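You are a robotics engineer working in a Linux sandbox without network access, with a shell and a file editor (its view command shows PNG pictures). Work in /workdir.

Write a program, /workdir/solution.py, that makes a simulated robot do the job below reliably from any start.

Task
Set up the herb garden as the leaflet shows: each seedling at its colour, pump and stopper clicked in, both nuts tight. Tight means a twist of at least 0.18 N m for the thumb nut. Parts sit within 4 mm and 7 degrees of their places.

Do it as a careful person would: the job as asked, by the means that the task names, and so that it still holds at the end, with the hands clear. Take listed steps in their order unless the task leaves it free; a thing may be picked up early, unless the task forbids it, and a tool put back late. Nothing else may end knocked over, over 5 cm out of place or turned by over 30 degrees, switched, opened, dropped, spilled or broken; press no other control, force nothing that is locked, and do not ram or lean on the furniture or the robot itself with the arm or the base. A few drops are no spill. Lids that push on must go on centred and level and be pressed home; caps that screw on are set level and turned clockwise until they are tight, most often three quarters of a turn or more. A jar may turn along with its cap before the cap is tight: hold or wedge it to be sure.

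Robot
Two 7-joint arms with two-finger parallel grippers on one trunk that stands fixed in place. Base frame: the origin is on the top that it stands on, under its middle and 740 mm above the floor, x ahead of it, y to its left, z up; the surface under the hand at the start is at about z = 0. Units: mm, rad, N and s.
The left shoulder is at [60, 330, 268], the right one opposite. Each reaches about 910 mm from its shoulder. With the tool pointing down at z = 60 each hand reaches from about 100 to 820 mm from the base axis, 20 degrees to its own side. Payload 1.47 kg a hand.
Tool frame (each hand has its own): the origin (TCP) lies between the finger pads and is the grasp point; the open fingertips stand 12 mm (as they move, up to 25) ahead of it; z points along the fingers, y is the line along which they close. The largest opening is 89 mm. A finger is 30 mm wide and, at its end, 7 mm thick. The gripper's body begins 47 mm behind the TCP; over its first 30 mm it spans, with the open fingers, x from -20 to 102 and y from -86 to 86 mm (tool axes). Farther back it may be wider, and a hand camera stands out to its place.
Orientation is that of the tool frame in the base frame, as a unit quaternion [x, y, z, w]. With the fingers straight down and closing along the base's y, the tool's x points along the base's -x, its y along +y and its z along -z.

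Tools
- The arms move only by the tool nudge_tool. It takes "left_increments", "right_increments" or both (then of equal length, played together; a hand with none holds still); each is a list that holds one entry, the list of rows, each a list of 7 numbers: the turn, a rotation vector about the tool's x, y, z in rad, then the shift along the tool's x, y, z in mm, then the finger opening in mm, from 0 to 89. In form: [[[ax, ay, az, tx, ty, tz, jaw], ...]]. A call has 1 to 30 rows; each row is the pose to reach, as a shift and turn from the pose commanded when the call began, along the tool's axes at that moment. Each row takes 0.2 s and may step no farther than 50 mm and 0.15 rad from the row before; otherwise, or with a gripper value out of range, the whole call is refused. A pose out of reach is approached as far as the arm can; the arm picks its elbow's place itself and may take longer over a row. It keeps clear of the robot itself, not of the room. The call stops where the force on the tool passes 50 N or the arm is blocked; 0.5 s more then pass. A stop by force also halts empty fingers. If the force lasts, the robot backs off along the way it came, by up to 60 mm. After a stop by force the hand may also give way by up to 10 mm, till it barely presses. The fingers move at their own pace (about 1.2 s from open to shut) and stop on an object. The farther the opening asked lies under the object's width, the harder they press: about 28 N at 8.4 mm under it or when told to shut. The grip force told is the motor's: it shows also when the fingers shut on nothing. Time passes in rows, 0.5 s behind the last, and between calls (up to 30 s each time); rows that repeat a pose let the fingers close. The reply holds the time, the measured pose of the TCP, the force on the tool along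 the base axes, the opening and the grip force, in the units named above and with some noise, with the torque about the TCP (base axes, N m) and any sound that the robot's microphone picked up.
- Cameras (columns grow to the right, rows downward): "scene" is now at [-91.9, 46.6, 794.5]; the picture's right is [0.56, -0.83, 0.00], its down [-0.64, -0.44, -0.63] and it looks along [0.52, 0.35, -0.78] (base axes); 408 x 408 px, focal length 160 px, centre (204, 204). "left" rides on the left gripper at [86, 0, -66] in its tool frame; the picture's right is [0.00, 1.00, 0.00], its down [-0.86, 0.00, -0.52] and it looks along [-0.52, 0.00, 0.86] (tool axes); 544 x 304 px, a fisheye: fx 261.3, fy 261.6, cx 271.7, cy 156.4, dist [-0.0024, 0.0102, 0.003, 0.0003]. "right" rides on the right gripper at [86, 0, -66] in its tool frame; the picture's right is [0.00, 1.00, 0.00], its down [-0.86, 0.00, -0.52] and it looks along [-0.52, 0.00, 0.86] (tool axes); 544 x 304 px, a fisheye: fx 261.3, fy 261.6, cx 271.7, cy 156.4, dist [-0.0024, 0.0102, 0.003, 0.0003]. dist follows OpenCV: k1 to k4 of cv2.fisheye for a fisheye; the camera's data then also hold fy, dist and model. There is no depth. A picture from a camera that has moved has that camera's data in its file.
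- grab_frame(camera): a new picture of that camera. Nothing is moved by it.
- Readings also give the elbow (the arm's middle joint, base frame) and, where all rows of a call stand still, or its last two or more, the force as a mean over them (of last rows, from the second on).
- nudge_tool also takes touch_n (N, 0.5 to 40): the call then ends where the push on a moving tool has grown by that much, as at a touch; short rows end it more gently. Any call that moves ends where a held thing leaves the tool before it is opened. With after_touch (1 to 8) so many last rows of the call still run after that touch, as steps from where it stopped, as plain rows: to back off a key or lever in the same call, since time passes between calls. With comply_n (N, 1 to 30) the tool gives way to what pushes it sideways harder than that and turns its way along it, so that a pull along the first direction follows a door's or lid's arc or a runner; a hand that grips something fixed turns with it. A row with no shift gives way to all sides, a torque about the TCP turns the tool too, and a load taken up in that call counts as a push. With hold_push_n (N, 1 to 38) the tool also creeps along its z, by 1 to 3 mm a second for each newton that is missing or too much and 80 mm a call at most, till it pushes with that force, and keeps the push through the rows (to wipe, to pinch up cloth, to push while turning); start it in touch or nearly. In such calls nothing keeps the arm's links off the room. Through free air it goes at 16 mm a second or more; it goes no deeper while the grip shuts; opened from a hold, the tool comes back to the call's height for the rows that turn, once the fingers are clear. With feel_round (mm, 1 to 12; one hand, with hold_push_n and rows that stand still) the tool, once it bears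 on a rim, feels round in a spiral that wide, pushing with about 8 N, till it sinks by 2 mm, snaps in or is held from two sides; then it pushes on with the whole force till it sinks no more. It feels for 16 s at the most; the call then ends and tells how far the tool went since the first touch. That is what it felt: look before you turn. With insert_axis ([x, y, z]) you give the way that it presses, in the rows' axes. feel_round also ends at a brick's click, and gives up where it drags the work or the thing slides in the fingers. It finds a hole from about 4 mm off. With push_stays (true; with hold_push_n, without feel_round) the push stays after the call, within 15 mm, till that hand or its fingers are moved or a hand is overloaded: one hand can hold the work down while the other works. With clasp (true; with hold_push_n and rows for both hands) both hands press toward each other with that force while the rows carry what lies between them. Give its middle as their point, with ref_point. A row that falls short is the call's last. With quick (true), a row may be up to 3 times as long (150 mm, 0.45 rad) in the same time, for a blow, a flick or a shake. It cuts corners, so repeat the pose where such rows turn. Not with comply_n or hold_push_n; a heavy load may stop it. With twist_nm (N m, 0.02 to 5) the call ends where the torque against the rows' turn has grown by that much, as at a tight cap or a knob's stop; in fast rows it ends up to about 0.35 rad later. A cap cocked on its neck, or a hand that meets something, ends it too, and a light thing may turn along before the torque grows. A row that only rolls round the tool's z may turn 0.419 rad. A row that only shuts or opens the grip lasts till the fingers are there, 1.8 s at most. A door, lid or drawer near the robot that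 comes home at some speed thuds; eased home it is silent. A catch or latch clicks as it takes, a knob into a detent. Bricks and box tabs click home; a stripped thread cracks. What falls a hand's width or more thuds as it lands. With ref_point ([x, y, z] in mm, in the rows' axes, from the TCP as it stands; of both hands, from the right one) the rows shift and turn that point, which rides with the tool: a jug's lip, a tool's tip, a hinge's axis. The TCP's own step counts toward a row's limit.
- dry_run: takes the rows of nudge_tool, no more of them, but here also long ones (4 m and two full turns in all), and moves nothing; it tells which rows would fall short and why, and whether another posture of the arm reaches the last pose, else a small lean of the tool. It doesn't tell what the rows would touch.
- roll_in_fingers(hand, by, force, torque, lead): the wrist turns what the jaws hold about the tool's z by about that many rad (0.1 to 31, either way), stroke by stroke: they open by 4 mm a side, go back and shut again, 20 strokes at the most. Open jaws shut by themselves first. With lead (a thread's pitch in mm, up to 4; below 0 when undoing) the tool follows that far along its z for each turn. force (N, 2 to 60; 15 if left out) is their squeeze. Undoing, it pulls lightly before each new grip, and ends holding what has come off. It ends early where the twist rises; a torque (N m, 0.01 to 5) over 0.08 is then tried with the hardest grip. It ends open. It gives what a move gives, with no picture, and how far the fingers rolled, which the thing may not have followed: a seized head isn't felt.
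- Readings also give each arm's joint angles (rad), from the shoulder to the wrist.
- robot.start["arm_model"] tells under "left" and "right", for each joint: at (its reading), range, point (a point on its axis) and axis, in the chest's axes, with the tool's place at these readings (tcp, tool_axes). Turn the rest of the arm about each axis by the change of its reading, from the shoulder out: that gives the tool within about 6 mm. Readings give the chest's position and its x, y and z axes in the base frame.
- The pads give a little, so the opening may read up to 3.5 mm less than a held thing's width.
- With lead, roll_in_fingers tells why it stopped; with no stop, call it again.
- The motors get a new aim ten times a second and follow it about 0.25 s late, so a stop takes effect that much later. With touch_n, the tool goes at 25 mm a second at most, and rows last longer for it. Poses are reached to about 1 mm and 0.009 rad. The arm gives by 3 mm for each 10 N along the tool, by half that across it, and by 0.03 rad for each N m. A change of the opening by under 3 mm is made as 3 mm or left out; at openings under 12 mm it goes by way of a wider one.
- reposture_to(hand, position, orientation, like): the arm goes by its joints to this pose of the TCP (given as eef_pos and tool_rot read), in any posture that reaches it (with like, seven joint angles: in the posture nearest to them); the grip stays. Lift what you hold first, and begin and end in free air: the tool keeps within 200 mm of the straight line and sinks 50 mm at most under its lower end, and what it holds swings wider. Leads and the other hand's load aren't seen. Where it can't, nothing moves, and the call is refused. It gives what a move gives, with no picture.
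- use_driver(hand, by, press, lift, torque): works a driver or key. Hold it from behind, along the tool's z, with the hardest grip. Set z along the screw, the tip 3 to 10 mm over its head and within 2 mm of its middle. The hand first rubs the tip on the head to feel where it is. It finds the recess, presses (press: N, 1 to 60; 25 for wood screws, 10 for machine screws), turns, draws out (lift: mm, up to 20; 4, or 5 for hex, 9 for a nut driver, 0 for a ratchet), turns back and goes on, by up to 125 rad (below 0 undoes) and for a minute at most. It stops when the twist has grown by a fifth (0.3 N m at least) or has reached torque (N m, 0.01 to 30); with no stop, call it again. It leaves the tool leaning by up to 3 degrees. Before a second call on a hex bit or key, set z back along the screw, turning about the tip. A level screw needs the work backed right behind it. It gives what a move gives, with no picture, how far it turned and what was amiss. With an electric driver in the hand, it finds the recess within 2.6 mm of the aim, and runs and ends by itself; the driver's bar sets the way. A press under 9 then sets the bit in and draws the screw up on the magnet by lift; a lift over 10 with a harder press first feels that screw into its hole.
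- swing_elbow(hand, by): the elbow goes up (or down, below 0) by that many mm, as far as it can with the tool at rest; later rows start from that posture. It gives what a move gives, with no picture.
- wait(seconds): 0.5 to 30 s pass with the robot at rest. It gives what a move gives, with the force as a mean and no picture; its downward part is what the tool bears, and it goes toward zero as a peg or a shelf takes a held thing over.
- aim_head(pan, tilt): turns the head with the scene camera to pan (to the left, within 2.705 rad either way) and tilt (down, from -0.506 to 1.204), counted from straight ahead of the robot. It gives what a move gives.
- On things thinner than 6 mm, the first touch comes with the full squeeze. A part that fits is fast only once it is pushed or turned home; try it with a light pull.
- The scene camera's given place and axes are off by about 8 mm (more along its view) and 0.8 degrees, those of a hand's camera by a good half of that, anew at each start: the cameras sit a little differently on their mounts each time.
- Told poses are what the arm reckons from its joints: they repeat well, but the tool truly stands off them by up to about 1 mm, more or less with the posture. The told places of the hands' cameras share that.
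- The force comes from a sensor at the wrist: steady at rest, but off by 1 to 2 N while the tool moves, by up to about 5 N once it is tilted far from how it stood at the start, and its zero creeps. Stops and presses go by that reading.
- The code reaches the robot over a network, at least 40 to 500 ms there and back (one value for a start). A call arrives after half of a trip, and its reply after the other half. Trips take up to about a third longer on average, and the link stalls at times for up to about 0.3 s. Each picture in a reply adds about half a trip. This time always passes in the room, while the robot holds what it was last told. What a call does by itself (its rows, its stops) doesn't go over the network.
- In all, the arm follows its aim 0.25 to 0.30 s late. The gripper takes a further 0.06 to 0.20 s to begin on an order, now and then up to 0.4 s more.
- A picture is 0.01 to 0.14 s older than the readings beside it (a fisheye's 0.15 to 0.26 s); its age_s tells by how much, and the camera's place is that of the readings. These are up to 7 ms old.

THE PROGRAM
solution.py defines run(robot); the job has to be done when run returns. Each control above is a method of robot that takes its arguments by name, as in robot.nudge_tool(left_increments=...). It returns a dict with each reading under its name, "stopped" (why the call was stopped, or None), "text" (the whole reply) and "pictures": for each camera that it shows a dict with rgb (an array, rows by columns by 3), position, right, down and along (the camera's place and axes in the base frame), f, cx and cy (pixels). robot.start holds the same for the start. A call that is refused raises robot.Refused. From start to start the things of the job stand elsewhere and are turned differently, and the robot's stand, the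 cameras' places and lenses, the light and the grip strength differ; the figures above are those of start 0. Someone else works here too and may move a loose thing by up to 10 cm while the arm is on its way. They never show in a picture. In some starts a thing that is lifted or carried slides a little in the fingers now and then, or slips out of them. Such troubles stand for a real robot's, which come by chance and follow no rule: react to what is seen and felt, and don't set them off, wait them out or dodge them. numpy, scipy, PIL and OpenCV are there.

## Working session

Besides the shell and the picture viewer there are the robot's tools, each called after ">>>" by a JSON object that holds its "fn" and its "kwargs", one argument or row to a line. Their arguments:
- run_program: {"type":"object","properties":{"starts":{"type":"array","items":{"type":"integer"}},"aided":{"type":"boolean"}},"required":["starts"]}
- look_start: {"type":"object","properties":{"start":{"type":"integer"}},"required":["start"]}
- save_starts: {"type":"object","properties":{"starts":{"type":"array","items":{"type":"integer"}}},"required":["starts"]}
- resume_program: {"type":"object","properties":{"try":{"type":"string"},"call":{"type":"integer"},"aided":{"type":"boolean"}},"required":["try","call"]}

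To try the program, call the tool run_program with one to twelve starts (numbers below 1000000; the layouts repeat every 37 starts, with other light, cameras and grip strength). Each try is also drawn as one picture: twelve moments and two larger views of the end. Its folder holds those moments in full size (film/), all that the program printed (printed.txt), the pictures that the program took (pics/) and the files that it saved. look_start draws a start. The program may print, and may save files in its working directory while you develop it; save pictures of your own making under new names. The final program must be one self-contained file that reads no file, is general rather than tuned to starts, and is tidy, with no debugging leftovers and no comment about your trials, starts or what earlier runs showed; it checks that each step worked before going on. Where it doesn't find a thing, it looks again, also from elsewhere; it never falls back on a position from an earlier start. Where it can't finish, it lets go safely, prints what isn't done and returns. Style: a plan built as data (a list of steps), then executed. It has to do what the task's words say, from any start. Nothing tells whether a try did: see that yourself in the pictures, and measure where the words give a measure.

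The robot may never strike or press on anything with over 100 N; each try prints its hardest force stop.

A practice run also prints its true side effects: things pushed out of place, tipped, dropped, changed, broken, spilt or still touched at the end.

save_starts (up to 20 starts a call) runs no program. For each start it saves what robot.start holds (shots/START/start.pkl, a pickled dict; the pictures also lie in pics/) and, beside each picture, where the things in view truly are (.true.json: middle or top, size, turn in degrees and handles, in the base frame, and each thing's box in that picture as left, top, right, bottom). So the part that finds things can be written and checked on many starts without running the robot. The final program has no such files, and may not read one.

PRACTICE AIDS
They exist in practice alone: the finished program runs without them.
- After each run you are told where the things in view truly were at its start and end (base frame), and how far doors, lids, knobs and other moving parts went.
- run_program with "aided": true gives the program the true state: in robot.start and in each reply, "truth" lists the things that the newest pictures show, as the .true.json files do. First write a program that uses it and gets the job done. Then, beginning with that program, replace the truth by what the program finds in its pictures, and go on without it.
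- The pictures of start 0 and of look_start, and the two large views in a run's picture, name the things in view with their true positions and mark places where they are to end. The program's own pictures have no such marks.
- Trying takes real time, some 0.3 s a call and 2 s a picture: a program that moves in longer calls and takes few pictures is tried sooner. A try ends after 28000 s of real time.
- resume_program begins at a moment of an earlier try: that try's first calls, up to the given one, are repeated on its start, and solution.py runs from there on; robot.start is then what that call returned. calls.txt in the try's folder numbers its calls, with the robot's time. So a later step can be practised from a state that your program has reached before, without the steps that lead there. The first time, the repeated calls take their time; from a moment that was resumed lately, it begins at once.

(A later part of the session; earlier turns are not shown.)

```bash
cd /workdir; cat src/f_rig.py; cat src/e_arms.py
```

```text
# ---------------------------------------------------------------- the robot

CALL_LIMIT = 3000
ROW_STEP, ROW_TURN, SWING = 48.0, 0.14, 1.0
CLUTTER, PRESS_LIMIT = 70.0, 45.0
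CRUISE_HEIGHTS = (0, 110, 160, 210, 260, 310, 360, 410, 460, 510, 560)


class Trouble(Exception):
    """Something did not go as planned; the step may be tried again."""


class NoWay(Trouble):
    """A hand cannot get to where it was sent."""


class GiveUp(Exception):
    """Going on would be of no use."""


class Link:
    """The robot's controls and its latest readings."""

    def __init__(self, robot):
        self.robot, self.readings, self.calls, self.clicked = robot, dict(robot.start), 0, False

    def call(self, control, **arguments):
        self.calls += 1
        if self.calls > CALL_LIMIT:
            raise GiveUp("too many attempts were needed")
        try:
            reply = getattr(self.robot, control)(**arguments)
        except self.robot.Refused as refusal:
            raise NoWay(f"{control} was refused: {refusal}") from refusal
        self.readings.update(reply)
        self.clicked |= any(sound in reply.get("heard", "") for sound in ("snap", "click"))
        return reply


class Hand:
    """One arm with its gripper and camera."""

    def __init__(self, link, side):
        self.link, self.side, self.arm = link, side, Arm(link.readings, side)
        self.opening, self.mount = 89.0, np.zeros(6)
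        self.gains = white_balance(link.readings["pictures"][side])
        self.load, self.load_pose, self.setbacks = None, None, []

    def reading(self, name):
        return np.array(self.link.readings[f"{self.side}_{name}"], float)

    @property
    def pose(self):
        return pose_of(self.reading("eef_pos"), Rotation.from_quat(self.reading("tool_rot")).as_matrix())

    @property
    def joints(self):
        return self.reading("joint angles")

    @property
    def width(self):
        return float(self.reading("gripper_width"))

    @property
    def force(self):
        return self.reading("contact_force")

    def view(self, picture):
        self.gains = white_balance(picture, self.gains)
        if self.width > 88 and not self.mount.any():
            fit = find_mount(picture, self.pose, self.gains)
            self.mount[:3] = origin(fit.pose) * (fit.quality > 0.5)
        view = View(picture, self.pose, self.width, self.mount, self.gains)
        if self.load:
            view.screens.append((self.load.kind.model, self.pose @ self.load_pose))
        return view

    def look(self):
        return self.view(self.link.call("grab_frame", camera=self.side)["pictures"][self.side])

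    def nudge(self, poses, **options):
        start = self.pose
        rows = [[*turn_between(start, pose), *carry(inverse(start), origin(pose)), self.opening] for pose in poses]
        return self.link.call("nudge_tool", **{f"{self.side}_increments": [np.round(rows, 5).tolist()]}, **options)

    def follow(self, path, step=ROW_STEP, **options):
        """Moves along a list of poses and comes to rest. Tells whether a touch stopped it first."""
        done = 0
        while done < len(path):
            poses = [self.pose]
            while done < len(path) and len(poses) < 20:
                poses += line_of(poses[-1], path[done], step, ROW_TURN)
                done += 1
            reply = self.nudge(poses[1:] + [poses[-1]] * 2 * (done == len(path)), **options)
            if reply["stopped"]:
                if "as much as was asked" in reply["stopped"]:
                    return True
                raise Trouble(reply["stopped"])
            if f"{self.side} hand out of reach" in reply["text"] and norm(origin(self.pose) - origin(poses[-1])) > 3:
                raise NoWay(f"the {self.side} hand fell short of {origin(poses[-1]).round()}")
        return False

    def move(self, pose, step=ROW_STEP, **options):
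        return self.follow(line_of(self.pose, pose, step, ROW_TURN), step, **options)

    def descend(self, pose):
        """Goes down to a pose, ready to stop at anything in the way."""
        if self.move(pose, step=5, touch_n=6) and self.pose[2, 3] > pose[2, 3] + 2:
            self.setbacks += [pose, pose @ spin(z=np.pi)]
            raise Trouble(f"the {self.side} hand met something at {origin(self.pose).round()}")

    def settle(self, pose):
        """Makes good what the arm fell short of a pose."""
        for _ in range(2):
            if norm(origin(self.pose) - origin(pose)) > 0.4 or norm(turn_between(self.pose, pose)) > 0.004:
                self.move(pose, step=5, touch_n=6)

    def lower(self, pose, start, end=-7):
        """Lowers the load till it bears, slowly between two heights above a tool pose. Returns the height that it got to."""
        if self.pose[2, 3] < pose[2, 3] + start - 2 or not self.move(raised(pose, start), step=5, touch_n=5):
            self.settle(raised(pose, min(start, self.pose[2, 3] - pose[2, 3])))
            self.move(raised(pose, end), step=1.5, touch_n=4)
        note("lowered", self, pose)
        return self.pose[2, 3] - pose[2, 3]

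    def feel(self, force, radius):
        """Feels round for the opening under the load. Tells whether the load sank or is held from two sides."""
        down = (self.pose[:3, :3].T @ -UP).tolist()
        reply = self.nudge([self.pose] * 2, hold_push_n=force, feel_round=radius, insert_axis=down)
        note("felt", self, self.pose, extra(reply))
        return bool(reply["stopped"])

    def press(self, floor):
        """Presses down harder and harder, till a click or the height floor, and takes the strain off again."""
        aim = origin(self.pose)
        for _ in range(16):
            if self.link.clicked or self.force[2] > PRESS_LIMIT or self.pose[2, 3] < floor:
                break
            step = np.r_[0.15 * self.force[:2], -np.clip((PRESS_LIMIT + 2 - self.force[2]) / 2, 1, 3.5)]
            stopped = self.nudge([shift(*step) @ self.pose] * 3)["stopped"]
            aim = origin(self.pose) if stopped else aim + step
            note("press", self, raised(self.pose, floor + 7 - self.pose[2, 3]), self.link.clicked)
        self.move(shift(*origin(self.pose) - aim) @ self.pose, step=4)
        note("eased", self)

    def screw(self, torque):
        """Turns what stands between the fingers clockwise till it resists with a torque. Returns how far, or None."""
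        rolled = 0.0
        for _ in range(12):
            reply = self.link.call("roll_in_fingers", hand=self.side, by=15, force=20, torque=torque, lead=1.0)
            note("rolled", self, self.pose, extra(reply))
            rolled += reply.get("fingers rolled", 0.0)
            if "rose to the torque" in (reply["stopped"] or ""):
                return rolled
            if rolled > 70:
                break
        return None

    def rise(self, height):
        """Goes straight up, slowly at first, as far as the arm reaches."""
        start = self.pose
        with contextlib.suppress(NoWay):
            self.follow([raised(start, part) for part in (2, 5, 9, 15, 25, 40, 60) if part < height] + [raised(start, height)], 25)

    @contextlib.contextmanager
    def dipping(self):
        """Whatever happens meanwhile, the hand comes back up to its present height."""
        height = self.pose[2, 3]
        try:
            yield
        finally:
            if self.pose[2, 3] < height - 2:
                self.rise(height - self.pose[2, 3])

    def grip(self, opening):
        self.opening = float(np.clip(opening, 0, 89))
        self.nudge([self.pose])

    def holds(self, kind):
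        return self.reading("grip_force") > 5 and max(kind.width - 4, self.opening + 0.8, 3) < self.width < kind.width + 3

    def solids(self, joints):
        """The room that this arm takes in a posture."""
        gripper = balls_at(self.arm.poses(joints[None]), rod((20, 0, -60), (0, 0, -200), 95, 3))[0]
        return self.arm.column(joints[0]) + self.arm.links(joints) + ball_solids(gripper)

    def load_balls(self):
        return balls_at(self.load_pose[None], part_balls(self.load.kind))[0] if self.load else None

    @staticmethod
    def shape(opening, load):
        return gripper_balls(round(opening)) if load is None else np.vstack([gripper_balls(round(opening)), load])

    def room(self, joints, things, body, opening, load=None):
        """For each posture, the distances that the arm keeps from the things and from the robot's body."""
        balls = balls_at(self.arm.poses(joints), self.shape(opening, load))
        links = self.arm.balls(joints)[:, 3:]
        return (np.minimum(clearance(balls, things), clearance(links, things) + 12),
                np.minimum(clearance(balls, body + self.arm.keep_out), clearance(links, body) + 12))

    def ladder(self, pose, near, things, body, opening, load, berth=3):
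        """Poses straight above a pose and their postures, as far up as the hand can go and keep a berth."""
        poses = np.array([raised(pose, height) for height in np.arange(0, max(580 - pose[2, 3], 1), 23.0)])
        joints, reached = self.arm.postures(poses, near, margin=0.03)
        room = np.minimum(*self.room(joints, things, body, opening, load))
        fine = reached & (room > min(room[0], berth) - 1)
        count = 1 + np.argmin(np.append(fine[1:], False))
        return poses[:count], joints[:count]

    def detours(self, ends, height):
        """Lists of postures by way of which the hand may get from one end to the other: farther out, or upright at some radius."""
        arm, poses = self.arm, self.arm.poses(ends)
        outward = unit((poses[:, :3, 3] - arm.base) * (1, 1, 0))
        for run in (50, 130):
            joints, reached = arm.postures([shift(*run * way) @ pose for way, pose in zip(outward, poses)], ends)
            if reached.all():
                yield list(joints)
        joints, reached = arm.postures([tool_down(arm.base + (radius, 0, height), np.pi) for radius in (400, 300, 220, 160)])
        for middle in joints[reached]:
            yield [np.r_[end[0] + end[2], middle[1:6], end[6]] for end in ends]

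    def route(self, goal, things, body, wary):
        """The shortest clear way to a pose: a pose straight above the hand, postures across and a pose above the goal."""
        arm, opening, load = self.arm, self.width, self.load_balls()
        (rise, rise_joints), (fall, fall_joints) = (self.ladder(pose, near, things, body, opening, load, 20 if wary else 3)
                                                    for pose, near in ((self.pose, self.joints), (goal, arm.postures([goal])[0][0])))
        ways = {}
        for height in CRUISE_HEIGHTS:
            up, down = (min(np.searchsorted(poses[:, 2, 3], height), len(poses) - 1) for poses in (rise, fall))
            first, last = rise_joints[up], fall_joints[down]
            for detour in [[], *self.detours(np.array([first, last]), height)]:
                stations = [first, *detour, last]
                joints = np.vstack([between(a, b, 0.06) for a, b in zip([first] + stations, stations)])
                run = np.cumsum(norm(np.diff(arm.poses(joints)[:, :3, 3], axis=0, prepend=[origin(rise[up])])))
                ways[run[-1] + (46 if self.load else 23) * (up + down) + 40 * len(detour)] = up, down, stations, joints, run
        best, widest = None, -12.0
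        for _, (up, down, stations, joints, run) in sorted(ways.items()):
            from_things, from_body = self.room(joints, things, body, opening, load)
            room = np.minimum(from_things, from_body * (0.45 if wary else 1) + 4)
            wanted = np.minimum(22, np.minimum(max(room[0], -9) + run / 4, max(room[-1], -9) + (run[-1] - run) / 4))
            lowest = balls_at(arm.poses(joints), self.shape(opening, load))[..., 2].min()
            spare = min(np.min(room - wanted), (lowest - CLUTTER) / 10)
            if spare > widest:
                best, widest = (rise[up], stations, fall[down]), spare
            if spare >= -0.5:
                break
        if best is None:
            raise NoWay(f"the {self.side} hand has no clear way to {origin(goal).round()}")
        return best

    def back_out(self, things, body):
        """Moves level to where there is more room, as from under the other arm's shoulder."""
        load = self.load_balls()
        top = self.ladder(self.pose, self.joints, things, body, self.width, load, 20)[0][-1]
        ways = np.array([[shift(*carry(spin(z=k * np.pi / 6), (run, 0, 0))) @ top for run in range(0, 91, 15)] for k in range(12)])
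        joints, reached = self.arm.postures(ways.reshape(-1, 4, 4), self.joints, margin=0.03)
        room = np.where(reached, np.minimum(*self.room(joints, things, body, self.width, load)), -99).reshape(12, -1)
        best = np.argmax(np.where(room.min(1) > min(room[0, 0], 5) - 1, room.sum(1), -np.inf))
        if room[best, -1] > room[0, 0] + 5:
            with contextlib.suppress(NoWay):
                self.follow([top, ways[best, -1]], 25)

    def go(self, goal, things, body):
        """Goes to a pose. If that fails, it backs out and tries once more, keeping farther from the robot's body."""
        try:
            self.traverse(*self.route(goal, things, body, wary=False), goal)
        except NoWay:
            self.back_out(things, body)
            self.traverse(*self.route(goal, things, body, wary=True), goal)

    def traverse(self, top, stations, above, goal):
        if top[2, 3] > self.pose[2, 3] + 1:
            self.move(top)
        for first, last in zip(stations, stations[1:]):
            weights = np.array([1, 1, 1, 1, 1, 1, 0.3])
            for posture in np.linspace(first, last, int(np.ceil(np.abs((last - first) * weights).max() / SWING)) + 1)[1:]:
                self.reposture(above if np.allclose(posture, stations[-1]) else self.arm.poses(posture[None])[0], posture)
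        self.move(goal)

    def reposture(self, pose, posture):
        reply = self.link.call("reposture_to", hand=self.side, position=origin(pose).tolist(),
                               orientation=Rotation.from_matrix(pose[:3, :3]).as_quat().tolist(), like=posture.tolist())
        if reply["stopped"]:
            raise Trouble(reply["stopped"])


def between(first, last, step):
    return np.linspace(first, last, int(np.abs(last - first).max() / step) + 2)[1:]
# ---------------------------------------------------------------- arms and free room

def clearance(balls, solids, enough=40.0):
    """For each set of balls (sets x balls x 4): its least distance from the solids."""
    least = np.full(len(balls), enough)
    reach = balls[..., 3:] + enough
    lows, highs = balls[..., :3] - reach, balls[..., :3] + reach
    low, high = lows.min((0, 1)), highs.max((0, 1))
    for solid in solids:
        bottom, top = solid.corners.min(0), solid.corners.max(0)
        if np.all(bottom < high) and np.all(top > low):
            sets, members = np.nonzero(np.all((lows < top) & (highs > bottom), -1))
            near = balls[sets, members]
            np.minimum.at(least, sets, solid.distance(near[:, :3]) - near[:, 3])
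    return least


def balls_at(poses, balls):
    points = balls[:, :3] @ poses[:, :3, :3].transpose(0, 2, 1) + poses[:, None, :3, 3]
    return np.concatenate([points, np.broadcast_to(balls[:, 3:], points.shape[:2] + (1,))], -1)


def ball_solids(balls):
    return [cone(radius, (z - radius, z + radius), at=(x, y)) for x, y, z, radius in balls]


class Arm:
    """The kinematics of one arm, from the robot's own description of it."""

    def __init__(self, start, side):
        model = start["arm_model"][side]
        chest = pose_of(start["chest position"], Rotation.from_matrix(np.transpose(start["chest axes"])).as_matrix())
        self.axes, self.points = unit(np.array(model["axis"]) @ chest[:3, :3].T), carry(chest, model["point"])
        self.low, self.high = np.transpose(model["range"])
        upright = self.frames(-np.array([model["at"]]))[0]
        self.axes = np.einsum("jab,jb->ja", upright[:, :3, :3], self.axes)
        self.points = np.einsum("jab,jb->ja", upright[:, :3, :3], self.points) + upright[:, :3, 3]
        self.tool = upright[6] @ chest @ pose_of(model["tcp"], Rotation.from_matrix(np.transpose(model["tool_axes"])).as_matrix())
        self.base, self.sense = self.points[0] * (1, 1, 0), np.sign(self.axes[0, 2])
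        self.keep_out = [cone(80, (0, 170), at=self.base[:2]), cone(63, (170, 345), at=self.base[:2])]

    def frames(self, joints):
        """How each link has moved, for a list of postures."""
        frames, moved = [], np.eye(4)
        for axis, point, angles in zip(self.axes, self.points, joints.T):
            link = np.tile(np.eye(4), (len(joints), 1, 1))
            link[:, :3, :3] = Rotation.from_rotvec(angles[:, None] * axis).as_matrix()
            link[:, :3, 3] = point - link[:, :3, :3] @ point
            moved = moved @ link
            frames.append(moved)
        return np.stack(frames, 1)

    def poses(self, joints):
        return self.frames(joints)[:, 6] @ self.tool

    def pivots(self, frames):
        return np.einsum("njab,jb->nja", frames[..., :3, :3], self.points) + frames[..., :3, 3]

    def balls(self, joints):
        """The shape of the upper arm and forearm in each posture."""
        pivots = self.pivots(self.frames(joints))
        shares = np.array([0.0, 0.25, 0.5, 0.75, 1.0])[:, None]
        centres = [pivots[:, None, a] * (1 - shares) + pivots[:, None, b] * shares for a, b in ((1, 3), (3, 5))]
        radii = np.broadcast_to(np.array([85.0, 85, 70, 70, 75, 75, 65, 58, 58, 65])[:, None], (len(joints), 10, 1))
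        return np.concatenate([np.concatenate(centres, 1), radii], -1)

    def links(self, joints):
        """The same shape in one posture, as solids."""
        return ball_solids(self.balls(joints[None])[0])

    def bearing(self, points):
        return np.arctan2(points[..., 1] - self.base[1], points[..., 0] - self.base[0])

    def postures(self, poses, near=None, margin=0.12):
        """Joint angles for tool poses and whether they are within reach.

        The upper arm is left untwisted, or twisted as in the posture near.
        """
        poses, free = np.asarray(poses), [0, 1, 3, 4, 5, 6]
        joints = np.zeros((len(poses), 7)) + ([0, 0, 0, 2.0, 0, 1.2, 0] if near is None else near)
        if near is None:
            bearing = self.bearing(poses[:, :3, 3] - 240 * poses[:, :3, 2])
            joints[:, 0] = self.sense * bearing
            joints[:, 6] = self.sense * (bearing - np.arctan2(poses[:, 1, 1], poses[:, 0, 1]) - np.pi / 2)
        missed = np.arange(len(poses))
        for _ in range(25):
            frames = self.frames(joints[missed])
            now, wanted = frames[:, 6] @ self.tool, poses[missed]
            turn = Rotation.from_matrix(wanted[:, :3, :3] @ now[:, :3, :3].transpose(0, 2, 1)).as_rotvec()
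            miss = np.hstack([(wanted - now)[:, :3, 3] / 300, turn])
            axes = np.einsum("njab,jb->nja", frames[..., :3, :3], self.axes)
            slopes = np.concatenate([np.cross(axes, now[:, None, :3, 3] - self.pivots(frames)) / 300, axes], 2)[:, free]
            step = np.linalg.solve(slopes @ slopes.transpose(0, 2, 1) + 1e-4 * np.eye(6), slopes @ miss[..., None])[..., 0]
            joints[np.ix_(missed, free)] += step / np.maximum(1, 2 * np.abs(step).max(1))[:, None]
            missed = missed[norm(miss) > 1e-3]
            if not len(missed):
                break
        if near is None:
            joints[:, 6] = wrap(joints[:, 6])
        reached = np.all((joints > self.low + margin) & (joints < self.high - margin), 1)
        reached[missed] = False
        return joints, reached

    def column(self, swivel=None):
        """The arm's foot and shoulder as solids; with its first joint's angle, the shoulder's bulge too."""
        solids = [cone(70, (0, 22), at=self.base[:2]), cone(58, (0, 170), at=self.base[:2]),
                  cone(74, (170, 345), at=self.base[:2])]
        if swivel is None:
            return solids
        return solids + [cone(82, (230, 440), at=carry(standing(self.base, self.sense * swivel), (-15, self.sense * 65, 0))[:2])]


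HEAD_POLE = [cone(52, (0, 62)), block((-34, 40), around(56), (0, 900), pose=spin(y=-0.26))]
TABLE_TOP = block(around(6000), around(6000), (-100, -3))
```

```bash
cd /workdir; cat src/a_geometry.py src/b_models.py
```

```text
"""Assembles the indoor herb garden in the order of its leaflet.

The hand cameras find every part by matching a model of it to their pictures.
Each part is picked up, checked in the fingers, set in its place and checked again.
Lengths are in mm, angles in rad and forces in N; a pose is a 4 x 4 matrix.
"""
import contextlib
import copy
import functools
import itertools
from dataclasses import dataclass, replace
from typing import Callable

import cv2
import numpy as np
from scipy import ndimage
from scipy.spatial.transform import Rotation

DEG = np.pi / 180
UP = np.array([0.0, 0.0, 1.0])


# ---------------------------------------------------------------- geometry

def pose_of(point=(0, 0, 0), rotation=None):
    pose = np.eye(4)
    pose[:3, 3] = point
    if rotation is not None:
        pose[:3, :3] = rotation
    return pose


def shift(x=0.0, y=0.0, z=0.0):
    return pose_of((x, y, z))


def spin(x=0.0, y=0.0, z=0.0):
    return pose_of(rotation=Rotation.from_rotvec([x, y, z]).as_matrix())


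def standing(point, yaw=0.0):
    return pose_of(point) @ spin(z=yaw)


def inverse(pose):
    return pose_of(-pose[:3, :3].T @ pose[:3, 3], pose[:3, :3].T)


def carry(pose, points):
    return np.asarray(points, float) @ pose[:3, :3].T + pose[:3, 3]


def raised(pose, height):
    return shift(z=height) @ pose


def origin(pose):
    return pose[:3, 3].copy()


def heading(pose):
    return np.arctan2(pose[1, 0], pose[0, 0])


def lean(pose):
    return np.arccos(np.clip(pose[2, 2], -1, 1))


def turn_between(a, b):
    """The rotation vector from pose a to pose b, in a's axes."""
    return Rotation.from_matrix(a[:3, :3].T @ b[:3, :3]).as_rotvec()


def displaced(pose, step):
    """The pose after a shift step[:3] and a turn step[3:] in its own axes."""
    return pose @ pose_of(step[:3], Rotation.from_rotvec(step[3:6]).as_matrix())


def norm(vectors):
    return np.linalg.norm(vectors, axis=-1)


def unit(vectors):
    return vectors / np.maximum(norm(vectors), 1e-9)[..., None]


def wrap(angle):
    return (angle + np.pi) % (2 * np.pi) - np.pi


def tool_down(point, yaw, pitch=0.0):
    """A tool pose whose camera faces along yaw; pitch swings the fingers the same way."""
    return standing(point, yaw) @ spin(y=np.pi - pitch)


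class Piece:
    """A convex prism or cone: the unit from which models, obstacles and the gripper are made.

    tone names its colour; a hollow piece is an opening in the solid piece listed before it.
    A crisp piece's outline shows even against its own tone, and a band has its tone only on its sides.
    """

    def __init__(self, outline, low, high, tone=None, taper=1.0, hollow=False, drawn=True, crisp=False, band=False, pose=None):
        outline = np.asarray(outline, float)
        middle, count = outline.mean(0), len(outline)
        bottom = np.c_[middle + (outline - middle) * taper, np.full(count, low)]
        top = np.c_[outline, np.full(count, high)]
        if pose is not None:
            bottom, top = carry(pose, bottom), carry(pose, top)
        after = np.roll(np.arange(count), -1)
        axis = UP if pose is None else pose[:3, 2]
        self.normals = np.vstack([unit(np.cross(top[after] - top, top - bottom)), -axis, axis])
        self.offsets = np.sum(self.normals * np.vstack([top, bottom[0], top[0]]), 1)
        sides = np.arange(count)
        self.starts = np.vstack([top, bottom[after], bottom[after]])
        self.ends = np.vstack([top[after], bottom, top[after]])
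        self.faces = np.vstack([np.c_[np.full(count, count + 1), sides],
                                np.c_[np.full(count, count), sides], np.c_[sides, after]])
        self.corners = np.vstack([bottom, top])
        self.tone, self.count = tone, count
        self.hollow, self.drawn, self.crisp, self.band = hollow, drawn and tone is not None, crisp, band

    def placed(self, pose):
        moved = copy.copy(self)
        moved.normals = self.normals @ pose[:3, :3].T
        moved.offsets = self.offsets + moved.normals @ pose[:3, 3]
        moved.starts, moved.ends, moved.corners = (carry(pose, p) for p in (self.starts, self.ends, self.corners))
        return moved

    def distance(self, points):
        """A lower bound on the distance of points from the piece, negative inside."""
        return (points @ self.normals.T - self.offsets).max(-1)

    def crossing(self, eye, rays):
        """Where the lines eye + t * ray enter and leave the piece."""
        room = self.offsets - self.normals @ eye
        speed = rays @ self.normals.T
        time = room / np.where(np.abs(speed) < 1e-9, 1e-9, speed)
        return np.where(speed < -1e-9, time, -np.inf).max(-1), np.where(speed >= -1e-9, time, np.inf).min(-1)

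    def outline(self, eye, spacing):
        """Points on the silhouette seen from eye, and the silhouette's direction at each."""
        facing = self.normals @ eye > self.offsets
        if self.hollow:
            facing[:self.count] = ~facing[:self.count]
        first, second = facing[self.faces[:, 0]], facing[self.faces[:, 1]]
        chosen = first != second
        if self.hollow:
            chosen[2 * self.count:] = False
        starts, runs = self.starts[chosen], (self.ends - self.starts)[chosen]
        sense = np.where(first[chosen] != self.hollow, 1.0, -1.0)
        lengths = norm(runs)
        reach = np.cumsum(lengths)
        if not len(reach):
            return np.zeros((0, 3)), np.zeros((0, 3))
        along = np.arange(spacing / 2, reach[-1], spacing)
        index = np.searchsorted(reach, along)
        share = 1 - (reach[index] - along) / lengths[index]
        return starts[index] + runs[index] * share[:, None], unit(runs[index]) * sense[index, None]


def block(xs, ys, zs, tone=None, corner=0.0, **options):
    (x0, x1), (y0, y1) = sorted(xs), sorted(ys)
    outline = []
    for k, (x, y) in enumerate([(x1 - corner, y1 - corner), (x0 + corner, y1 - corner),
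                                (x0 + corner, y0 + corner), (x1 - corner, y0 + corner)]):
        for angle in (k + np.linspace(0, 1, 4 if corner else 1)) * np.pi / 2:
            outline.append((x + corner * np.cos(angle), y + corner * np.sin(angle)))
    return Piece(outline, *sorted(zs), tone, **options)


def cone(radius, zs, tone=None, foot=None, at=(0, 0), **options):
    count = 32 if radius > 8 and tone else 16
    angles = np.arange(count) * 2 * np.pi / count
    outline = np.c_[np.cos(angles), np.sin(angles)] * radius * (1 + 3 / count ** 2) + at
    return Piece(outline, *zs, tone, taper=(foot or radius) / radius, **options)


def around(size):
    return -size / 2, size / 2


def line_of(start, end, step, turn_step):
    """Evenly spaced poses on the straight way from start to end, without start."""
    run, turn = origin(end) - origin(start), turn_between(start, end)
    count = int(max(1, np.ceil(norm(run) / step), np.ceil(norm(turn) / turn_step)))
    return [shift(*run * k / count) @ start @ spin(*turn * k / count) for k in range(1, count + 1)]
# ---------------------------------------------------------------- the kit

SHADES = {
    "wood": [(124, 98, 73), (80, 62, 45), (165, 135, 105)],
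    "white": [(195, 196, 192), (140, 140, 138)],
    "grey": [(72, 75, 79), (100, 101, 105)],
    "black": [(32, 30, 28), (16, 15, 14)],
    "green": [(63, 115, 68), (46, 62, 32), (75, 98, 56), (117, 149, 121)],
    "yellow": [(160, 134, 45), (104, 80, 24), (105, 80, 42)],
    "blue": [(47, 53, 75), (62, 66, 83), (125, 140, 187)],
    "purple": [(62, 40, 60), (153, 128, 185)],
    "red": [(145, 52, 43), (85, 35, 28)],
    "soil": [(34, 23, 14)],
}
TONES = {"shade": (120, 114, 107), "steel": (120, 120, 124), "mirror": (90, 76, 60), "pit": (10, 10, 10),
         **{tone: shades[0] for tone, shades in SHADES.items()}}
LOOKS = {"white": ("white", "grey"), "shade": ("white", "grey"), "steel": ("white", "grey", "blue"), "pit": ("black",),
         "mirror": ("grey",), "grey": ("grey", "black", "blue"), "black": ("black", "grey"), "soil": ("soil", "black", "grey")}
WOOD = np.array(TONES["wood"], float)

HERBS = {"basil": "green", "thyme": "yellow", "mint": "blue", "sage": "purple"}
HOLES = {"basil": (-98.0, 2.0), "thyme": (-40.0, 2.0), "mint": (18.0, 2.0), "sage": (76.0, 2.0)}
RING_X, TANK_FLOOR, LEDGE, TANK_RIM = 120.0, 4.0, 60.0, 70.0
SOCKET_X, SOCKET_FLOOR, SOCKET_TOP = 164.0, 6.0, 60.0
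DECK_LONG, DECK_WIDE = 290.0, 106.0
DECK_THICK, FIN_Y, FIN_THICK, FIN_TOP, STOPPER_X = 6.0, 41.6, 11.8, 24.0, 122.0
FLANGE, BASKET_RIM, BASKET_TOP, BASKET_FLOOR = 9.0, 40.0, 51.0, 3.0
POST_WIDE, POST_SHOULDER, POST_TOP = 16.0, 190.0, 218.0
LAMP_THICK, STUD_TOP, NUT_TOP, NUT_SEAT = 16.0, 12.0, 19.0, 14.0
ENDS = (-1, 1)


def white_block(xs, ys, height, corner=0.0):
    """A white block of which only the top's outline is reliable, as its sides lie in shade."""
    return [block(xs, ys, (height - 0.5, height), "white", corner),
            block(xs, ys, (0, height - 0.5), "shade", corner, drawn=False)]


def tank_model():
    inside = around(294), around(108.4)
    pieces = []
    for piece in white_block(around(299.5), around(114.7), TANK_RIM, 7.5):
        pieces += [piece, block(*inside, (TANK_FLOOR, TANK_RIM), corner=5, hollow=True)]
    pieces += [block(*inside, (0, TANK_FLOOR + 0.1), "white", drawn=False),
               cone(21, (TANK_FLOOR, 12.2), "green", at=(RING_X, 0)),
               cone(17.85, (TANK_FLOOR, 12.2), "green", at=(RING_X, 0), hollow=True)]
    for end in ENDS:
        pieces += white_block((end * 150, end * 178), around(28), SOCKET_TOP)
    return pieces


def deck_model():
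    plate = (0, DECK_THICK)
    pieces = [block(around(DECK_LONG), around(DECK_WIDE), plate, "grey"), cone(9.5, plate, "grey", at=(STOPPER_X, 0), hollow=True)]
    pieces += [cone(20, plate, "grey", at=hole, hollow=True) for hole in HOLES.values()]
    pieces += [block(around(139), np.add(FIN_Y, around(FIN_THICK)), (DECK_THICK, FIN_TOP), "grey")]
    return pieces + [block(np.add(HOLES[herb][0], around(46.3)), (-47.25, -29), (DECK_THICK, DECK_THICK + 0.2), tone)
                     for herb, tone in HERBS.items()]


def lamp_model():
    top = (LAMP_THICK, LAMP_THICK + 0.1)
    return [*white_block(around(360), around(46), LAMP_THICK), block(around(259), around(22.75), top, "green"),
            *(cone(4, top, "black", at=(end * SOCKET_X, 0)) for end in ENDS)]


def seedling_model(tone):
    return [cone(16.9, (39.5, 64), tone, foot=15.8, band=True), cone(15.5, (0, 39.5), "soil", foot=11),
            cone(5, (68, 80), "green", drawn=False)]


def basket_model():
    """On the deck its glossy rim hardly shows, but its opening does."""
    return [cone(23.6, (BASKET_RIM, BASKET_TOP), "black"), cone(19.5, (0, BASKET_RIM), "black", foot=14),
            cone(18.2, (BASKET_TOP, BASKET_TOP + 0.1), "pit")]


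def post_model():
    """Its sides mirror the table, so only its ends are gone by."""
    square, rim = (around(POST_WIDE), around(POST_WIDE)), POST_SHOULDER - 0.5
    return [block(*square, (rim, POST_SHOULDER), "steel"), cone(3, (POST_SHOULDER, POST_TOP), "steel"),
            block(*square, (172, rim), "mirror"), block(*square, (8, 172), "mirror", drawn=False), block(*square, (0, 8), "mirror")]


def lying_post_model():
    """The side that lies uppermost mirrors the light."""
    face, side = POST_WIDE / 2 - 0.5, (around(POST_WIDE), (0, POST_SHOULDER))
    return [block((face, POST_WIDE / 2), *side, "steel"), cone(3, (POST_SHOULDER, POST_TOP), "mirror"),
            block((-POST_WIDE / 2, face), *side, "mirror", drawn=False)]


def stopper_model(tab):
    return [cone(13, (10, 12.2), "red"), tab, cone(9.6, (0, 10), "red", foot=7.3)]


def leaflet_model():
    slope = spin(y=-np.pi / 3)
    return [block((0, 297), around(420), (-1, 0), "white", pose=slope),
            *(block((x, x + 30), around(420), (-2, -1), "white", pose=slope, drawn=False) for x in (0, 130, 267))]


def tank_hull():
    walls = [block(around(300), (end * 54.2, end * 57.5), (0, TANK_RIM)) for end in ENDS]
    walls += [block((end * 147, end * 150), around(115), (0, TANK_RIM)) for end in ENDS]
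    return walls + [block((end * 150, end * 178), around(28), (0, SOCKET_TOP)) for end in ENDS]


@dataclass(eq=False)
class Kind:
    """What a sort of part looks like, the room that it takes and how it is held.

    sides counts the turns about z that look alike; 0 stands for round. It is looked for on a support, with
    some play in height and lean. The fingers close along its y on a width about y = across, with their tips
    at one of the heights holds and slides along x; to keep clear of a neighbour they may lean sideways by one
    of the rolls. A part that has tipped over by tilt degrees is a kind of its own, held at z = waist.
    """
    model: list
    hull: list
    count: int = 1
    sides: int = 0
    support: float = 0.0
    play: tuple = (0.0, 0.0)
    width: float = 0.0
    across: float = 0.0
    holds: tuple = ()
    slides: tuple = (0,)
    rolls: tuple = (0,)
    squeeze: float = 10.0
    tilt: float = 0.0
    waist: float = 0.0

    def __post_init__(self):
        self.corners = np.vstack([piece.corners for piece in self.hull])
        self.height = self.corners[:, 2].max()
        self.turns = np.array([spin(z=2 * np.pi * k / (self.sides or 24)) for k in range(self.sides or 24)])
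        tipped = spin(y=-self.tilt * DEG) @ shift(z=-self.height / 2)
        self.rest = raised(tipped, -carry(tipped, self.corners)[:, 2].min())
        resting = carry(self.rest, self.corners)
        self.reach, self.top = norm(resting[:, :2]).max(), resting[:, 2].max()
        self.facets = 1 if self.tilt % 180 else self.sides

    def headings(self, step):
        """Turns about the vertical that give all its different looks."""
        return np.arange(0, 2 * np.pi / self.facets, step) if self.facets else np.zeros(1)


KINDS = {
    "lamp": Kind(lamp_model(), [block(around(360), around(46), (0, LAMP_THICK))],
                 sides=2, support=12, play=(10, 0.15), width=46, holds=(2.5, 6, 9), slides=(0, -25, 25), rolls=(0, -0.12, 0.12)),
    "deck": Kind(deck_model(), [block(around(DECK_LONG), around(DECK_WIDE), (0, DECK_THICK)),
                                block(around(140), np.add(FIN_Y, around(FIN_THICK)), (0, FIN_TOP))],
                 sides=1, support=12, play=(10, 0.1), width=FIN_THICK, across=FIN_Y, holds=(8.5,),
                 slides=(0, -15, 15, -30, 30, -42, 42, -54, 54)),
    "tank": Kind(tank_model(), tank_hull(), sides=1),
    "carton": Kind([*(block(around(126), around(388), (z, z + 1), tone, drawn=False) for z, tone in ((0, "white"), (152, "green"))),
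                    block(around(126), around(388), (0, 153), "green")], [block(around(140), around(410), (0, 160))], sides=2),
    "leaflet": Kind(leaflet_model(), [Piece([(-5, 0), (200, 0), (157, 266), (145, 266)], *around(434), pose=spin(x=np.pi / 2))],
                    sides=1),
    "stopper": Kind(stopper_model(block(around(22), around(7.7), (12.2, 24.8), "red")),
                    [cone(13, (0, 12)), block(around(21), around(8), (12, 26))], sides=2, width=8, holds=(13.5,)),
    **{herb: Kind(seedling_model(tone), [cone(17, (0, 64.5), foot=13), cone(15, (64.5, 86))],
                  support=2, play=(1, 0), width=32.5, holds=(51.5,), squeeze=3) for herb, tone in reversed(HERBS.items())},
    "basket": Kind(basket_model(), [cone(23.6, (BASKET_RIM, BASKET_TOP)), cone(20, (0, BASKET_RIM), foot=14)],
                   count=4, width=47.2, holds=(41.5,), squeeze=4),
    "pump": Kind([cone(16.4, (0, 34.5), "black"), cone(4.75, (34.5, 45.3), "green")], [cone(16.6, (0, 35)), cone(5, (35, 46))],
                 width=33.6, holds=(18, 6)),
    "nut": Kind([cone(12.2, (NUT_TOP - 0.1, NUT_TOP), "green", crisp=True), cone(12.1, (1.5, NUT_TOP - 0.1), "green", foot=12.6)],
                [cone(14, (0, NUT_TOP))], count=2, width=27.5, holds=(4,)),
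    "post": Kind(post_model(),
                 [block(around(POST_WIDE), around(POST_WIDE), (0, POST_SHOULDER)), cone(3, (POST_SHOULDER, POST_TOP))],
                 count=2, sides=4, support=6, width=POST_WIDE, holds=(158, 168)),
}


def toppled(name, tilt, waist, **changes):
    return replace(KINDS[name], tilt=tilt, waist=waist, support=0, play=(0, 0), holds=(2, 7), slides=(0, -5, -10), **changes)


LYING_TABS = {60: cone(8, (12.2, 24.8), "red", drawn=False), 124.5: block(around(7.7), around(22.5), (12.2, 24.8), "red")}
TOPPLED = {
    "stopper": [toppled("stopper", tilt, 11, model=stopper_model(tab), hull=stopper_model(tab), width=26)
                for tilt, tab in LYING_TABS.items()],
    **{herb: [toppled(herb, 83, 48)] for herb in HERBS},
    "basket": [toppled("basket", 77, 44)],
    "pump": [toppled("pump", 90, 18)],
    "nut": [toppled("nut", 90, 11), toppled("nut", 180, 9)],
    "post": [toppled("post", 90, 125, model=lying_post_model(), hull=KINDS["post"].hull[:1])],
}
ATTITUDES = {name: [kind, *TOPPLED.get(name, [])] for name, kind in KINDS.items()}
STUD = [block((-16, 16), around(46), (-1, 0), "white", drawn=False), cone(4, (0, 0.1), "black"), cone(2.8, (0, STUD_TOP), "grey")]


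@dataclass(eq=False)
class Thing:
    """One part or fixture, and the base to which it has been fitted. One that is askew may lie at any height and lean."""
    name: str
    pose: np.ndarray = None
    base: "Thing" = None
    askew: bool = False

    @property
    def root(self):
        return self.base.root if self.base else self

    @property
    def kind(self):
        return min(ATTITUDES[self.name], key=lambda kind: abs(kind.tilt * DEG - lean(self.pose)))

    @property
    def middle(self):
        return carry(self.pose, (0, 0, self.kind.height / 2))


# ---------------------------------------------------------------- the gripper

CAMERA = pose_of((86, 0, -66)) @ spin(y=-0.5435) @ spin(z=np.pi / 2)


def finger_tips(opening):
    """How far the fingertips stand ahead of the TCP."""
    return 12 + 13 * np.sqrt(max(0.0, 1 - (opening / 89) ** 2))


def finger_pieces(opening):
    """The fingers as they hide things from the hand's own camera."""
    tip, inner = finger_tips(opening), opening / 2
    pieces = []
    for side in ENDS:
        pieces += [block((-16.5, 16.5), (side * (inner - 0.5), side * (inner + 8.5)), (tip - 22, tip + 1)),
                   block((-17, 17), (side * (inner - 0.5), side * (inner + 14)), (tip - 64, tip - 18)),
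                   block((-17, 17), (side * (inner - 2), side * (inner + 24)), (tip - 70, tip - 34))]
    return pieces


OPEN_FINGERS = [block(around(28.5), (side * 44.5, side * 51.3), zs, tone) for side in ENDS
                for zs, tone in (((-7, 11.3), "black"), ((-40, -7), None))]


def shell(xs, ys, zs, spacing):
    """Points on the surface of a box, as balls of no radius."""
    axes = [np.linspace(low, high, int(np.ceil(abs(high - low) / spacing)) + 1) for low, high in (xs, ys, zs)]
    grid = np.stack(np.meshgrid(*axes, [0.0], indexing="ij"), -1)[..., 0, :]
    outer = np.ones(grid.shape[:3], bool)
    outer[1:-1, 1:-1, 1:-1] = False
    return grid[outer]


def rod(start, end, radius, count):
    return np.c_[np.linspace(start, end, count), np.full(count, radius)]


@functools.cache
def gripper_balls(opening):
    """The gripper's shape as rows of x, y, z and radius in the tool frame."""
    tip, inner = finger_tips(opening), opening / 2
    knuckle = (0, 44 + 0.385 * opening, tip - 67 - 0.145 * opening)
    half = np.vstack([shell(around(30), (inner, inner + 7.3), (tip - 20, tip), 8),
                      shell(around(30), (inner + 4, inner + 13), (tip - 46, tip - 28), 15),
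                      rod((0, inner + 11, tip - 47), knuckle, 9, 5), rod(knuckle, (0, 45, -82), 9, 3)])
    return np.vstack([half, half * (1, -1, 1, 1),
                      shell((-23, 31), around(104), (-75, -47), 15), shell((-34, 36), around(100), (-150, -92), 20),
                      shell((-58, -33), around(32), (-119, -82), 16), shell((80, 111), around(28), (-96, -65), 15),
                      rod((38, 0, -120), (85, 0, -88), 9, 4), rod((0, 0, -170), (0, 0, -250), 46, 3)])


def part_balls(kind):
    """Points on the edges of a part's hull, for checking its way while it is carried."""
    points = [np.linspace(a, b, int(norm(b - a) / 25) + 2) for piece in kind.hull
              for a, b in zip(piece.starts, piece.ends) if piece.count == 4 or norm(b - a) > 9]
    return np.pad(np.vstack(points), ((0, 0), (0, 1)))
```

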